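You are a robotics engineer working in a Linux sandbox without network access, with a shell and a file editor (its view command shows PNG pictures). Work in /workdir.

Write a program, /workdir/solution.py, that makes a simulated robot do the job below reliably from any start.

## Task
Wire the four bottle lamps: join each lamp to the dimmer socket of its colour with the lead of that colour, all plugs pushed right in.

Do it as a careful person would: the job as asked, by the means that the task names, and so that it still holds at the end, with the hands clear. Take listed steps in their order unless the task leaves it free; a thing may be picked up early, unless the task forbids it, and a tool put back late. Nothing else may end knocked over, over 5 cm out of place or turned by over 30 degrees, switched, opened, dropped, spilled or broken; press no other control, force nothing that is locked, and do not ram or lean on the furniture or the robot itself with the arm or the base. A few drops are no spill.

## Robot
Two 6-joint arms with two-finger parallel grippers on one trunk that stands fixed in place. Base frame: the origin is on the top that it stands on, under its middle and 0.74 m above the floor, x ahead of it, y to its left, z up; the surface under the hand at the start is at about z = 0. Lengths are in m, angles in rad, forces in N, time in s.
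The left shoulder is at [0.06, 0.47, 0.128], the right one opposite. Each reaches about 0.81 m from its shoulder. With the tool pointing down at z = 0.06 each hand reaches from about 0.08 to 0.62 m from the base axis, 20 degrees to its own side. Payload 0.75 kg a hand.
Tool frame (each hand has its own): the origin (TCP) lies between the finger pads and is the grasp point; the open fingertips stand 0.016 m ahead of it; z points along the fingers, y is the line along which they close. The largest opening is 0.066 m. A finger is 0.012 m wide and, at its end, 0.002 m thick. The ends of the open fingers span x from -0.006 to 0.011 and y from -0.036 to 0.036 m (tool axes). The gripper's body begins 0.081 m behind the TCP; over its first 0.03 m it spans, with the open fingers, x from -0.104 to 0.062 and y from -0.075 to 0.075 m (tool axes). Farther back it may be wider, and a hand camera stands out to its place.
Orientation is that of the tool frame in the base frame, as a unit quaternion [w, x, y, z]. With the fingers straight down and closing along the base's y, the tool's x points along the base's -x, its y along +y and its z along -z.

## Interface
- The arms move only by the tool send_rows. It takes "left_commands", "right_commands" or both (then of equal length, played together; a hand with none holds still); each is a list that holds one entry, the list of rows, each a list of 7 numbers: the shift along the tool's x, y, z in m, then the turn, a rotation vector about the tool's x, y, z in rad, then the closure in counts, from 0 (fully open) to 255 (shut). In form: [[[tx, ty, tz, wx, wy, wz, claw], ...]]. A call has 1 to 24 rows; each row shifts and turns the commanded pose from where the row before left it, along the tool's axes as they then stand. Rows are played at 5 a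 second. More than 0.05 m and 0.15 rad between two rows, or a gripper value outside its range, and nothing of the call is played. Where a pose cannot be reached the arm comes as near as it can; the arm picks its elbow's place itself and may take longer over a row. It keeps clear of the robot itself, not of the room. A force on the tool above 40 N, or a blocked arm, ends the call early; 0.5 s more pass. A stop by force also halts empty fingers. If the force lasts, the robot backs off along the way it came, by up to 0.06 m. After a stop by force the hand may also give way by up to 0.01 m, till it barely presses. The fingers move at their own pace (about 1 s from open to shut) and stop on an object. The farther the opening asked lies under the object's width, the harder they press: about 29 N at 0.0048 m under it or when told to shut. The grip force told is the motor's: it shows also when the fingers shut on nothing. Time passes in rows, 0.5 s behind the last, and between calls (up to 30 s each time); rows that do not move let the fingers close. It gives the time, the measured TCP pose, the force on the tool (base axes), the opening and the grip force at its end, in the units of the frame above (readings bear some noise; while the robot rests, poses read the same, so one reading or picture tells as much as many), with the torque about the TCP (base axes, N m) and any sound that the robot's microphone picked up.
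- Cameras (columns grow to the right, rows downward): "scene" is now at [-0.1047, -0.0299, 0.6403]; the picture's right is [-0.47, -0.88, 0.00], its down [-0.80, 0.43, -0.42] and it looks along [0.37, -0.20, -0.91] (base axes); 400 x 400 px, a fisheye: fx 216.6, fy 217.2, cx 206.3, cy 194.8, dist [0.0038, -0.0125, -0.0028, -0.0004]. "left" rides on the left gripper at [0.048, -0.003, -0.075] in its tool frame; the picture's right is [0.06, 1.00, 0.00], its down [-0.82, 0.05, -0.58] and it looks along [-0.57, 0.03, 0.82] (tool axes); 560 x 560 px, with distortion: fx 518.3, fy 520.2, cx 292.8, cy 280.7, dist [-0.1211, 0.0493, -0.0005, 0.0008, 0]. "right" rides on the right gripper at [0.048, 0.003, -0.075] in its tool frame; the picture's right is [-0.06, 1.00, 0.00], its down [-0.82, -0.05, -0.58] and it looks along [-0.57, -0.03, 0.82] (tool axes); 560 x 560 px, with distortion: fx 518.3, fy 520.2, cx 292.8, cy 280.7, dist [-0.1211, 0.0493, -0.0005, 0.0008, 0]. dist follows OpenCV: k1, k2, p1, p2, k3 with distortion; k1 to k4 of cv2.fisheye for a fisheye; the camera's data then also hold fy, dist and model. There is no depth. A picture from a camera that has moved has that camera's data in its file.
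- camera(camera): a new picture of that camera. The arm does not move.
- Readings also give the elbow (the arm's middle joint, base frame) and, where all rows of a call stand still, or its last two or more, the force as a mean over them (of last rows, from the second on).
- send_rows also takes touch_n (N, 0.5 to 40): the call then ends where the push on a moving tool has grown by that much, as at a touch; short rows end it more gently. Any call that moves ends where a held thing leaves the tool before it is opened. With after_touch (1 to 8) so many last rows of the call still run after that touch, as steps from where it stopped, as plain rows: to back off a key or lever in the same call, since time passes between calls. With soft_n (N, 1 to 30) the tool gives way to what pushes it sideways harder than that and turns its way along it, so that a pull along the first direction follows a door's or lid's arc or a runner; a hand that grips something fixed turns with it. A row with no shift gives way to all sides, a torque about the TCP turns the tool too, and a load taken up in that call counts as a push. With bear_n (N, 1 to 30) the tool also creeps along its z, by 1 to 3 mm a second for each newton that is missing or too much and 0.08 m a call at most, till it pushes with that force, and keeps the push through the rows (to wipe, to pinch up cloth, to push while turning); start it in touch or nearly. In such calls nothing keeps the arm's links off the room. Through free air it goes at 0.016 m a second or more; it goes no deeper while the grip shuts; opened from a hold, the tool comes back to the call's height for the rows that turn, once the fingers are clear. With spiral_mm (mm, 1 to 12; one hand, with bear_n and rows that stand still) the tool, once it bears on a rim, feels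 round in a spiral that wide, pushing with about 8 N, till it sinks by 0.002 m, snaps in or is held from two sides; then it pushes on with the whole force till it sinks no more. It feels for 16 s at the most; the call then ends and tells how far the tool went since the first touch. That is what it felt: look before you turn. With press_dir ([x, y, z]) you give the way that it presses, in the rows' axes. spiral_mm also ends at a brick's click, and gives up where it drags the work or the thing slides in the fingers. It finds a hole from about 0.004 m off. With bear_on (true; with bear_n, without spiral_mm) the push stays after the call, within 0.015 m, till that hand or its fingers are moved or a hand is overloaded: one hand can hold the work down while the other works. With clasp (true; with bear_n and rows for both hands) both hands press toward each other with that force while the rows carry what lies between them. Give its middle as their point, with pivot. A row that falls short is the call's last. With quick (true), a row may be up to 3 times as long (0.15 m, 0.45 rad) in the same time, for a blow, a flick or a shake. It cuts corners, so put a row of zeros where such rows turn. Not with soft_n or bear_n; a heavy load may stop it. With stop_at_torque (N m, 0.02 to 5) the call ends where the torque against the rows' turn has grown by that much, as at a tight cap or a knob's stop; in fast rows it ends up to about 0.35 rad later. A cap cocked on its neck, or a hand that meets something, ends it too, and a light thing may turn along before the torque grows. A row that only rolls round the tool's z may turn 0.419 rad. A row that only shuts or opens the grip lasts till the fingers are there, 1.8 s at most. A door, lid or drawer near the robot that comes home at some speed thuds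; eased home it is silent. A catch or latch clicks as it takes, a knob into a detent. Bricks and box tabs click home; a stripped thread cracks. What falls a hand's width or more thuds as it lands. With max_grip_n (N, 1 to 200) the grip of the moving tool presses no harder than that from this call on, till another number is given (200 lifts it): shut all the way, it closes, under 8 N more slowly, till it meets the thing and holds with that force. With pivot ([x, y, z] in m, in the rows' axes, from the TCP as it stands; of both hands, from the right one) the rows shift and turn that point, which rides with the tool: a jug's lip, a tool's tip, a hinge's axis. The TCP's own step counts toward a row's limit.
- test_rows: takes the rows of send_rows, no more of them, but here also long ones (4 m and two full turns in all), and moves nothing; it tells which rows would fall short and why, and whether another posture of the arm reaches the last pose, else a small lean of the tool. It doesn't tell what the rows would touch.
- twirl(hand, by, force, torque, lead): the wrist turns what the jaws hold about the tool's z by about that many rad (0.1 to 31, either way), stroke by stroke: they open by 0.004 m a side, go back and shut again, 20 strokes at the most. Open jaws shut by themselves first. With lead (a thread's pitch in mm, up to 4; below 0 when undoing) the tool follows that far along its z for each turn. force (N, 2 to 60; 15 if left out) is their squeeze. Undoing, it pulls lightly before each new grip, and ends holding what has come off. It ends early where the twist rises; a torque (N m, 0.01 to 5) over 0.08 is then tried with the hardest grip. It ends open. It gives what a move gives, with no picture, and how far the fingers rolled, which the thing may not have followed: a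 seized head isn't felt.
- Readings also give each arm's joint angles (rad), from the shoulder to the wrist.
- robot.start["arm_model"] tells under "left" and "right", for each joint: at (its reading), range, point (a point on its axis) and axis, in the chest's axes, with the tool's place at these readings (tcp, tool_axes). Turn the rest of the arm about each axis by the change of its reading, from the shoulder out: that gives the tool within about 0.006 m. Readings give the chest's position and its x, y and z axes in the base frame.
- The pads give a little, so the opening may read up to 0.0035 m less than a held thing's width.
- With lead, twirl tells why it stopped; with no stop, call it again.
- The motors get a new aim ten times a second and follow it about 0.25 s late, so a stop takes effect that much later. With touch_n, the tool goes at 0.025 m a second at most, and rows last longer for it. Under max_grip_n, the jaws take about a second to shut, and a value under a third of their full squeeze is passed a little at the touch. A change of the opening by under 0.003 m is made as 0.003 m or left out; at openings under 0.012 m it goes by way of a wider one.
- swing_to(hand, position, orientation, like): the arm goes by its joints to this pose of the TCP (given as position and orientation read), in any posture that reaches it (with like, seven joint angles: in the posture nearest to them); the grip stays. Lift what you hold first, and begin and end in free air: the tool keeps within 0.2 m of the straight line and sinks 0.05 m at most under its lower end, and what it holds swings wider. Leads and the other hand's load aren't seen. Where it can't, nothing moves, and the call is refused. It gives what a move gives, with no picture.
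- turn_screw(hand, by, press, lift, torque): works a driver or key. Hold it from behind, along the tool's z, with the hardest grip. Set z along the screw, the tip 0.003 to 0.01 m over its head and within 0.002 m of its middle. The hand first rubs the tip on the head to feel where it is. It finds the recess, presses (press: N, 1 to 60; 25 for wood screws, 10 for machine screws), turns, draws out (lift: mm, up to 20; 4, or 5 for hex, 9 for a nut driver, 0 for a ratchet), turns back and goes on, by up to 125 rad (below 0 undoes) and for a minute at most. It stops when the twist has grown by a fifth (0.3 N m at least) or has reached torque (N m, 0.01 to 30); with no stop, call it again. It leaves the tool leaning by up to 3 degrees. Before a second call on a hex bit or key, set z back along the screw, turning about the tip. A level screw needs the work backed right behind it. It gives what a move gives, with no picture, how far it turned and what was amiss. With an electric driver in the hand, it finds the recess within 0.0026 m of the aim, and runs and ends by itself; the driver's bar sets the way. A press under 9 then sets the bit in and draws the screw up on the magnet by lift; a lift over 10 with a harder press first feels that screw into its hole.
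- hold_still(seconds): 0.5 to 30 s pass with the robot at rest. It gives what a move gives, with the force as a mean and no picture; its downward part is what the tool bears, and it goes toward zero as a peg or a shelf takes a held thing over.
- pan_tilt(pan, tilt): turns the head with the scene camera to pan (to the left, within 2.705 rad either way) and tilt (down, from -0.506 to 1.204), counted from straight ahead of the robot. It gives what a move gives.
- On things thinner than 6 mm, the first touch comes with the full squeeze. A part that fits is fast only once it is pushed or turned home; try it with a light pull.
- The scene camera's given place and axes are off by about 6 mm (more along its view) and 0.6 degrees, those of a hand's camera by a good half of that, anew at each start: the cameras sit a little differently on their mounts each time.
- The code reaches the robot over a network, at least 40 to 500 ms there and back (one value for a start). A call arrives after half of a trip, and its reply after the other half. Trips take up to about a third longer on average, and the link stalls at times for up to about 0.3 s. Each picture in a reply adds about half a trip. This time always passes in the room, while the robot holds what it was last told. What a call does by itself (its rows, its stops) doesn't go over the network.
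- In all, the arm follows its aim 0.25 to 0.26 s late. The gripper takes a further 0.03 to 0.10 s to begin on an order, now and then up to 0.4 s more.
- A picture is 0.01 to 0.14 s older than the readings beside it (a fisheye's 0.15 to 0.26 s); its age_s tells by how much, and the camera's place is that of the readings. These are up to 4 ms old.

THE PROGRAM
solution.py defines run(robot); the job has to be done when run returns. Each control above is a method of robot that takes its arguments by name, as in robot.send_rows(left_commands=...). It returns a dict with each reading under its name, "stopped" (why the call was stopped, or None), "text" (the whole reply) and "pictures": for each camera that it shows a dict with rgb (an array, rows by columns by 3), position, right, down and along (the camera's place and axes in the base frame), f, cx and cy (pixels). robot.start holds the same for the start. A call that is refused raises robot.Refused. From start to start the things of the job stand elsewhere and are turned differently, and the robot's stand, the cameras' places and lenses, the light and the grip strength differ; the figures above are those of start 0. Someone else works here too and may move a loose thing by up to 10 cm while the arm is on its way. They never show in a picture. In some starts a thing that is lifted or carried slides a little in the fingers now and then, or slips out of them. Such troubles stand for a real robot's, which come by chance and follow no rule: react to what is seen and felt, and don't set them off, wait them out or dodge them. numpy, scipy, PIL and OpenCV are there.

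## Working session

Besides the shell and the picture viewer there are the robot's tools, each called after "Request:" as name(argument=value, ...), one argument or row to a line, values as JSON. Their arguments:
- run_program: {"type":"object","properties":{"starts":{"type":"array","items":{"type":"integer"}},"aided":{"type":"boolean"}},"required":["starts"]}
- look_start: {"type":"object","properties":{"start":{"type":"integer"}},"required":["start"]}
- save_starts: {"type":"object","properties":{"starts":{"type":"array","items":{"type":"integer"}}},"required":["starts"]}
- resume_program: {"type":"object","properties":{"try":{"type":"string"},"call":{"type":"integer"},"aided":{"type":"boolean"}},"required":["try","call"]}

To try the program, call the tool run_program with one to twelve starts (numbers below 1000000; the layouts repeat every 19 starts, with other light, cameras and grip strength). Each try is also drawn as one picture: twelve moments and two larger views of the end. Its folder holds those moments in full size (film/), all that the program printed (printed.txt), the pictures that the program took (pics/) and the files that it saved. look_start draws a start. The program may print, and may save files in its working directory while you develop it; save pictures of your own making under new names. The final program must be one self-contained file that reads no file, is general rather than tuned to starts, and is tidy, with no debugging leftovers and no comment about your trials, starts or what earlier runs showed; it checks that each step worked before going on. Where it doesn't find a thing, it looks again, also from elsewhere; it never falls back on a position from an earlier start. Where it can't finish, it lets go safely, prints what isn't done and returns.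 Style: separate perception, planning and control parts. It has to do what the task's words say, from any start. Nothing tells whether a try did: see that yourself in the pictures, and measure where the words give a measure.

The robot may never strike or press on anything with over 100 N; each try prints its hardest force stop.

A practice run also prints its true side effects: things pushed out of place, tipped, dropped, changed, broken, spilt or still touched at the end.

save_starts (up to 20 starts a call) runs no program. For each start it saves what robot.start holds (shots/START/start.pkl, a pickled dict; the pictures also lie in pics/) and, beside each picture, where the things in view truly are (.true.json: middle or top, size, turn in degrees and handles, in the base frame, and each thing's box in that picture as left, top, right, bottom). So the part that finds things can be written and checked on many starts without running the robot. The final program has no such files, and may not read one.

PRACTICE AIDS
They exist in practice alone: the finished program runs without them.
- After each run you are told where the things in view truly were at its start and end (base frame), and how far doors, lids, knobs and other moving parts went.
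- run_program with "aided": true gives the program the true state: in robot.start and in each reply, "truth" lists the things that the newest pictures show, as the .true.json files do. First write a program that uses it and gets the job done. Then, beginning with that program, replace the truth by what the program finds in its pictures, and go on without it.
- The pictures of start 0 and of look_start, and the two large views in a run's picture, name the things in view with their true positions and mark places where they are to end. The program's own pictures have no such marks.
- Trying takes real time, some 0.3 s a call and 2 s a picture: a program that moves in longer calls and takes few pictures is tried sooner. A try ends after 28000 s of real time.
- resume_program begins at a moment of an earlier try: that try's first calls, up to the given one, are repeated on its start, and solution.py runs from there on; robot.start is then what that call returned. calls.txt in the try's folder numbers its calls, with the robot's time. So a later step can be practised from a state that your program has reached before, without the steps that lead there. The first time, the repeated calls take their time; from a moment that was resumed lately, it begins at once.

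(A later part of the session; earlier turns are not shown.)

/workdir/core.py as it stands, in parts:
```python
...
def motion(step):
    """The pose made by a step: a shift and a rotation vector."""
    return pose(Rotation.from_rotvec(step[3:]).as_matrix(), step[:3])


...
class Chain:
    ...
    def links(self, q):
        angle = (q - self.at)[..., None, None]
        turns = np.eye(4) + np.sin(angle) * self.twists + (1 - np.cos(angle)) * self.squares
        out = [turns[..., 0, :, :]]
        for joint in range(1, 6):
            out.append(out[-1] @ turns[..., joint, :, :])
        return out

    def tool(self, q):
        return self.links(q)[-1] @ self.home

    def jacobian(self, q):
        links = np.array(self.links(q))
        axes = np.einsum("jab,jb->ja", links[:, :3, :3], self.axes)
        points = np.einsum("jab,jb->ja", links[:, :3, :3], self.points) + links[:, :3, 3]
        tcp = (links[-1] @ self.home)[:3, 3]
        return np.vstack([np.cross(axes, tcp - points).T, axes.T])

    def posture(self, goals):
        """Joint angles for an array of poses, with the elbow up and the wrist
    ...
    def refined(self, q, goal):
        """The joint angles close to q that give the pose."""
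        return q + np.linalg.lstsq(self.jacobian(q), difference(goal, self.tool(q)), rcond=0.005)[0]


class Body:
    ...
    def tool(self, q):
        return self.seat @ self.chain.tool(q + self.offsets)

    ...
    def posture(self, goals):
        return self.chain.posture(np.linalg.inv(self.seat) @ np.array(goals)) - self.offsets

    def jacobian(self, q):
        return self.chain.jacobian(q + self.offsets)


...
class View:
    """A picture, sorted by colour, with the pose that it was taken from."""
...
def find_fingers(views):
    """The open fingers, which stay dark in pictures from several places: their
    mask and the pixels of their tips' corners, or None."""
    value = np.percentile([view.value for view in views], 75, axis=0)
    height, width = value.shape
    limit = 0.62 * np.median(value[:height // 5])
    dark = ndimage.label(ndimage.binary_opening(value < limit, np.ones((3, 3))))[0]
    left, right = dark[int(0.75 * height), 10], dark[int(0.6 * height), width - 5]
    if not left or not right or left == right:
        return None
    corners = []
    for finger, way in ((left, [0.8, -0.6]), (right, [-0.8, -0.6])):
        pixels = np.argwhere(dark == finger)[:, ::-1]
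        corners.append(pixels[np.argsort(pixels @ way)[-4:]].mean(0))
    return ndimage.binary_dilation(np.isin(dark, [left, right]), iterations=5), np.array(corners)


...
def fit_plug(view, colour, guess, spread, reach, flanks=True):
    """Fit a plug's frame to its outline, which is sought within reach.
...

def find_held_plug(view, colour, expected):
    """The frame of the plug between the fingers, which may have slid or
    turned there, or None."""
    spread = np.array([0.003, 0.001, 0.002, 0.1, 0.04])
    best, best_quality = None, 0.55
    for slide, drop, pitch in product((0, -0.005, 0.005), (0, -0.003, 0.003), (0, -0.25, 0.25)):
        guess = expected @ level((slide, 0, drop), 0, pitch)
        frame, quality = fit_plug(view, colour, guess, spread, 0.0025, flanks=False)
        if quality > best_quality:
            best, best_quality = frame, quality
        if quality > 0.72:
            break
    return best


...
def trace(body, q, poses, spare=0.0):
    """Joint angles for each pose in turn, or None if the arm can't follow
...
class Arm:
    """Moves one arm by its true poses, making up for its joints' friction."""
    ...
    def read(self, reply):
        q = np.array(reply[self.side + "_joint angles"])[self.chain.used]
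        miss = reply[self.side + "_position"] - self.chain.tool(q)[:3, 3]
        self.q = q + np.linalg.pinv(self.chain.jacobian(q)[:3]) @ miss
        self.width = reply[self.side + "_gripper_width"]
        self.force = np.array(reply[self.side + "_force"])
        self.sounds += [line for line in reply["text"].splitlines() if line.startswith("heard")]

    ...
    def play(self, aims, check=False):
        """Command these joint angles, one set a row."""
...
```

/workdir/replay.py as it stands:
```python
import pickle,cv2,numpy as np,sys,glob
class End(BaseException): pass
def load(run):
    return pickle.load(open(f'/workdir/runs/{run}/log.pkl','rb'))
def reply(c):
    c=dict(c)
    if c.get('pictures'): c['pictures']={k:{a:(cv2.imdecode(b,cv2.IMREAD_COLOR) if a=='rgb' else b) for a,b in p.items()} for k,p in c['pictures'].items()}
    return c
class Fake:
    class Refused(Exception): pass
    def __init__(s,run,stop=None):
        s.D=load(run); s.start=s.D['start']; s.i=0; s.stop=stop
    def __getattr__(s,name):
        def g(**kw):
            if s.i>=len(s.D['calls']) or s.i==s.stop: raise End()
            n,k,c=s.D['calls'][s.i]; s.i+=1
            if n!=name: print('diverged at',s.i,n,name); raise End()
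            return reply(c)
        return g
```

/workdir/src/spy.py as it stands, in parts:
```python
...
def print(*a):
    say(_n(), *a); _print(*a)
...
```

View /workdir/view/m.png

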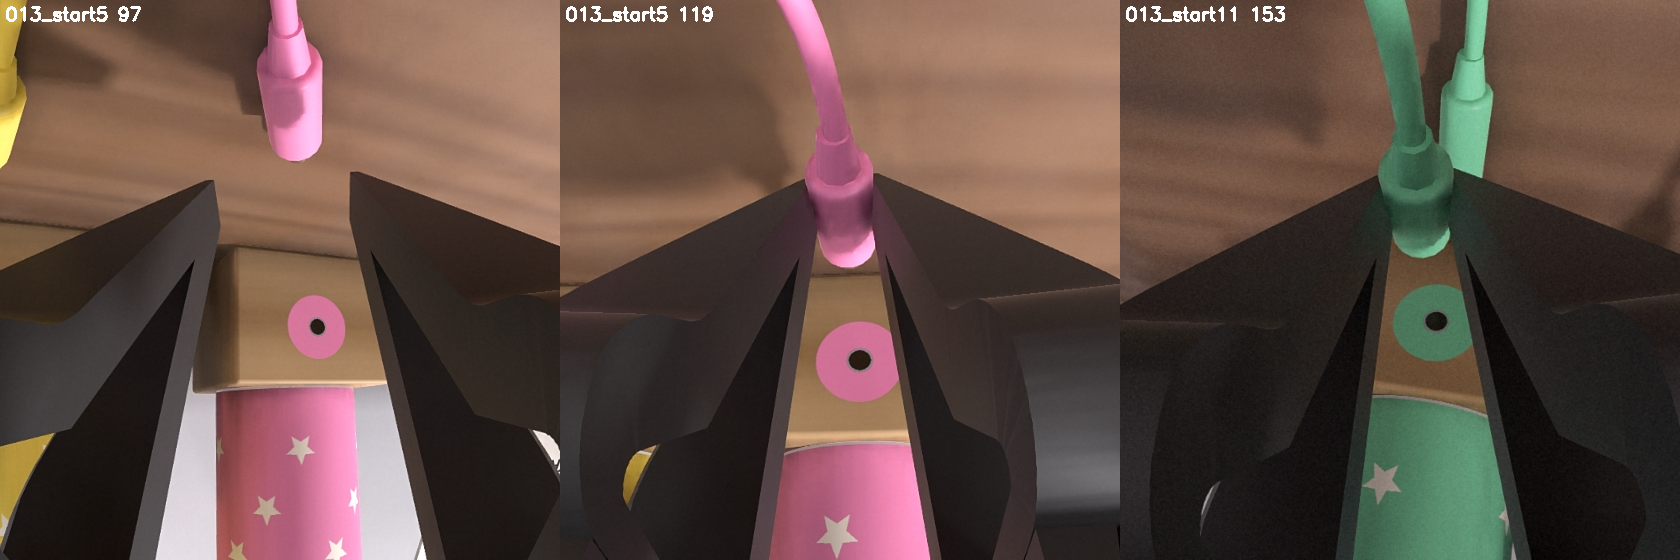

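```bash
cd /workdir && cat > t_play.py <<'E'
import replay,sys,glob,os,re,numpy as np,pickle
from core import *
np.set_printoptions(precision=1,suppress=True,linewidth=200)
ALL={}
for run in sorted(os.path.basename(p) for pat in sys.argv[1:] for p in glob.glob('runs/'+pat+'_*')):
    D=replay.load(run); arm=Arm(replay.Fake(run),'right'); ch=arm.chain
    P=ch.tool(arm.q); rows_=[]; qprev=arm.q.copy(); aimprev=arm.q.copy()
    for i,(n,k,c) in enumerate(D['calls'],1):
        if n!='send_rows': continue
        aims=[aimprev]
        for r in k['right_commands'][0]:
            P=P@motion(np.array(r[:6])); a=ch.posture(P[None])[0]
            for _ in range(2): a=ch.refined(a,P)
            aims.append(a)
        arm.read(c); q=arm.q
        if c['stopped']: P=ch.tool(q); aims[-1]=q.copy()
        else:
            A=np.array(aims); d=np.diff(A,axis=0)
            # way: monotone recent travel of the aim
            way=np.zeros(6)
            for j in range(6):
                t=0
                for s in d[::-1,j]:
                    if abs(s)<1e-4: continue
                    if t and np.sign(s)!=np.sign(t): break
                    t+=s
                way[j]=np.sign(t) if abs(t)>[0.02,0.06,0.04,0.02,0.02,0.02][j] else 0
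            free=c['right_position'][2]>0.03 and len(d)>2
            if free:
                L=ch.links(q); J=ch.jacobian(q)
                rows_.append(np.r_[q,aims[-1]-q,way,J[2],i])
        aimprev=aims[-1]
    ALL[run]=np.array(rows_)
pickle.dump(ALL,open('play.pkl','wb'))
E
python3 t_play.py 012 013; python3 - <<'E'
import pickle,numpy as np
np.set_printoptions(precision=1,suppress=True,linewidth=200)
ALL=pickle.load(open('/workdir/play.pkl','rb'))
for j in range(6):
    print('joint',j)
    for run,R in ALL.items():
        w=R[:,12+j]; m=w!=0; e=R[m,6+j]*1000; w=w[m]; t=np.abs(R[m,18+j])
        t0=t.mean()
        X=np.c_[np.ones(len(w)),w,(t-t0)*10,w*(t-t0)*10] if j in(1,2,4) else np.c_[np.ones(len(w)),w]
        b=np.linalg.lstsq(X,e,rcond=None)[0]; r=e-X@b
        b0=np.linalg.lstsq(X[:,:2],e,rcond=None)[0]; r0=e-X[:,:2]@b0
        if j in(1,2) or run.endswith(('9','10')): print('  ',run,len(w),'t0 %.2f'%t0,b,'rms %.1f (const %.1f)'%(r.std(),r0.std()))
E
```

```text
joint 0
   012_start10 123 t0 0.00 [-1.3  1.1] rms 7.5 (const 7.5)
   013_start9 86 t0 0.00 [0.6 1.9] rms 4.0 (const 4.0)
joint 1
   012_start10 111 t0 0.33 [-5.9 13.5 -5.5  3.6] rms 7.4 (const 10.8)
   012_start2 90 t0 0.33 [-7.4 15.6 -6.5  2.4] rms 4.6 (const 9.0)
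   012_start3 109 t0 0.37 [-14.7  14.8  -8.4   1. ] rms 6.7 (const 12.1)
   012_start8 148 t0 0.34 [-12.6  15.3  -5.6   2.5] rms 5.3 (const 8.9)
   013_start11 116 t0 0.34 [-7.2 15.2 -6.9  3. ] rms 4.0 (const 9.4)
   013_start4 145 t0 0.32 [-7.  15.4 -7.2  2.7] rms 4.2 (const 9.5)
   013_start5 104 t0 0.34 [-8.9 16.3 -6.2  2.4] rms 3.5 (const 8.6)
   013_start6 111 t0 0.34 [-7.6 15.5 -6.4  3. ] rms 3.8 (const 9.2)
   013_start7 89 t0 0.37 [-7.9 16.4 -5.5  3.9] rms 5.3 (const 10.6)
   013_start9 85 t0 0.34 [-9.6 12.9 -5.4  2.7] rms 3.7 (const 8.2)
joint 2
   012_start10 132 t0 0.28 [-3.8  7.1  1.5  0.9] rms 6.0 (const 6.1)
   012_start2 109 t0 0.28 [-3.5  7.8 -0.9 -1.4] rms 4.9 (const 4.9)
   012_start3 119 t0 0.28 [ 5.5  4.2  1.8 -1.3] rms 14.6 (const 14.6)
   012_start8 175 t0 0.29 [ 2.2  8.3  4.6 -4.7] rms 7.4 (const 7.7)
   013_start11 125 t0 0.30 [-6.7  7.5 -0.2  6.4] rms 8.1 (const 8.2)
   013_start4 162 t0 0.28 [-3.4  8.2 -0.  -0.7] rms 6.3 (const 6.3)
   013_start5 116 t0 0.30 [ 0.6  7.8  2.5 -2.1] rms 4.0 (const 4.1)
   013_start6 126 t0 0.28 [-5.6  8.6  0.9  1.7] rms 3.7 (const 3.7)
   013_start7 109 t0 0.29 [-11.4  10.3   0.1   2.4] rms 10.9 (const 10.9)
   013_start9 90 t0 0.29 [0.2 7.5 2.  2.2] rms 4.6 (const 4.7)
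joint 3
   012_start10 144 t0 0.04 [4.7 4. ] rms 9.5 (const 9.5)
   013_start9 102 t0 0.04 [0.9 4.4] rms 8.3 (const 8.3)
joint 4
   012_start10 142 t0 0.03 [ 0.7  4.7 -1.2  0.3] rms 5.7 (const 5.7)
   013_start9 99 t0 0.03 [-0.2  4.4 -0.5  2.1] rms 4.9 (const 4.9)
joint 5
   012_start10 156 t0 0.00 [-2.2  2.5] rms 9.8 (const 9.8)
   013_start9 110 t0 0.00 [1.4 2.6] rms 7.0 (const 7.0)
```

```bash
cd /workdir && cat > t_held.py <<'E'
import replay,sys,glob,os,re,numpy as np,pickle
from core import *
np.set_printoptions(precision=1,suppress=True,linewidth=200)
H=[]
for run in sorted(os.path.basename(p) for pat in sys.argv[1:] for p in glob.glob('runs/'+pat+'_*')):
    D=replay.load(run); T=open(f'runs/{run}/trace.txt').read()
    dev={int(a):(np.array(b.split(),float)/1000,np.radians(np.array(c.split(),float))) for a,b,c in re.findall(r'\[(\d+)\] held \[(.*?)\] \[(.*?)\]',T)}
    n=0
    for l in D['log']:
        if l['tag']=='call': n=l['n']
        if l['tag']=='inhand':
            d=motion(np.r_[dev[n][0],0,dev[n][1]])
            H.append(dict(run=run,n=n,colour=l['colour'],camera=l['camera'],frame=l['frame'],expected=l['frame']@np.linalg.inv(d),pic=D['calls'][n-1][2]))
pickle.dump(H,open('held.pkl','wb'))
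E
python3 t_held.py 012 013; cat > t_held2.py <<'E'
import pickle,replay,numpy as np
from core import *
np.set_printoptions(precision=1,suppress=True,linewidth=200)
H=pickle.load(open('held.pkl','rb')); Q=[]
spread = np.array([0.003, 0.001, 0.002, 0.1, 0.04])
for h in H:
    v=View(replay.reply(h['pic'])['pictures']['right'],h['camera'])
    f,q=fit_plug(v,h['colour'],h['frame'],spread,0.001,flanks=False)
    d=np.linalg.inv(h['expected'])@h['frame']; Q.append(q)
    if q<0.72 or np.linalg.norm(d[:3,3]-[0.0016,0,-0.0005])>0.0025: print(h['run'],h['n'],h['colour'],'q %.2f'%q,d[:3,3]*1000,np.degrees(Rotation.from_matrix(d[:3,:3]).as_rotvec())[1:])
print(len(Q),np.percentile(Q,[0,10,25,50,75,100])*100)
E
python3 t_held2.py
```

```text
012_start10 269 pink q 0.71 [ 1.6 -0.1 -1.8] [-3.4  0. ]
012_start10 496 blue q 0.62 [ 3.4 -0.1 -0.8] [-3.  -0.1]
012_start2 64 pink q 0.69 [ 1.8  0.1 -0.1] [-1.2  0.2]
012_start2 218 blue q 0.77 [-2.2 -0.   0.1] [-7.1 -0.1]
012_start2 310 green q 0.62 [ 1.   0.  -1.1] [-1.1 -0.7]
012_start3 232 pink q 0.71 [ 0.8 -0.1 -0.1] [-1.3  0.3]
012_start8 61 yellow q 0.60 [ 1.8 -0.2 -0.4] [-2.2 -0.1]
012_start8 152 yellow q 0.56 [ 7.1 -0.5 -2.5] [-8.1  0.9]
012_start8 172 yellow q 0.58 [-5.5  0.3  1.8] [ 4.4 -0.4]
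012_start8 329 blue q 0.62 [ 1.3 -0.2 -0.1] [-1.4 -0.2]
012_start8 375 yellow q 0.69 [ 6.5 -0.4  2.9] [-21.8  -0.4]
012_start8 439 pink q 0.69 [ 0.5 -0.1 -0.3] [-1.1  0. ]
012_start8 453 pink q 0.69 [-0.9  0.1  0.4] [ 0.9 -0.3]
012_start8 470 pink q 0.71 [-0.3 -0.1 -0.1] [-6.3 -0.6]
012_start8 684 yellow q 0.75 [ 4.1 -0.  -1.5] [-5.4  0.8]
013_start11 153 green q 0.62 [-4.2  0.2  2.9] [ 2.5 -1.2]
013_start4 290 blue q 0.69 [4.1 0.  1.8] [-0.   0.5]
013_start4 306 blue q 0.83 [-5.5 -0.  -0.9] [ 0.9 -0.5]
013_start5 106 pink q 0.60 [ 0.7 -0.1  0.3] [-0.5  0.7]
013_start6 150 yellow q 0.67 [ 1.2 -0.2 -0.1] [-0.7  0.2]
013_start7 335 pink q 0.75 [ 4.1 -0.2  0.5] [-0.8 -0. ]
013_start9 335 green q 0.71 [ 2.7 -0.1  0.4] [-1.6  0.4]
92 [56.2 68.8 72.9 75.  79.2 85.4]
```

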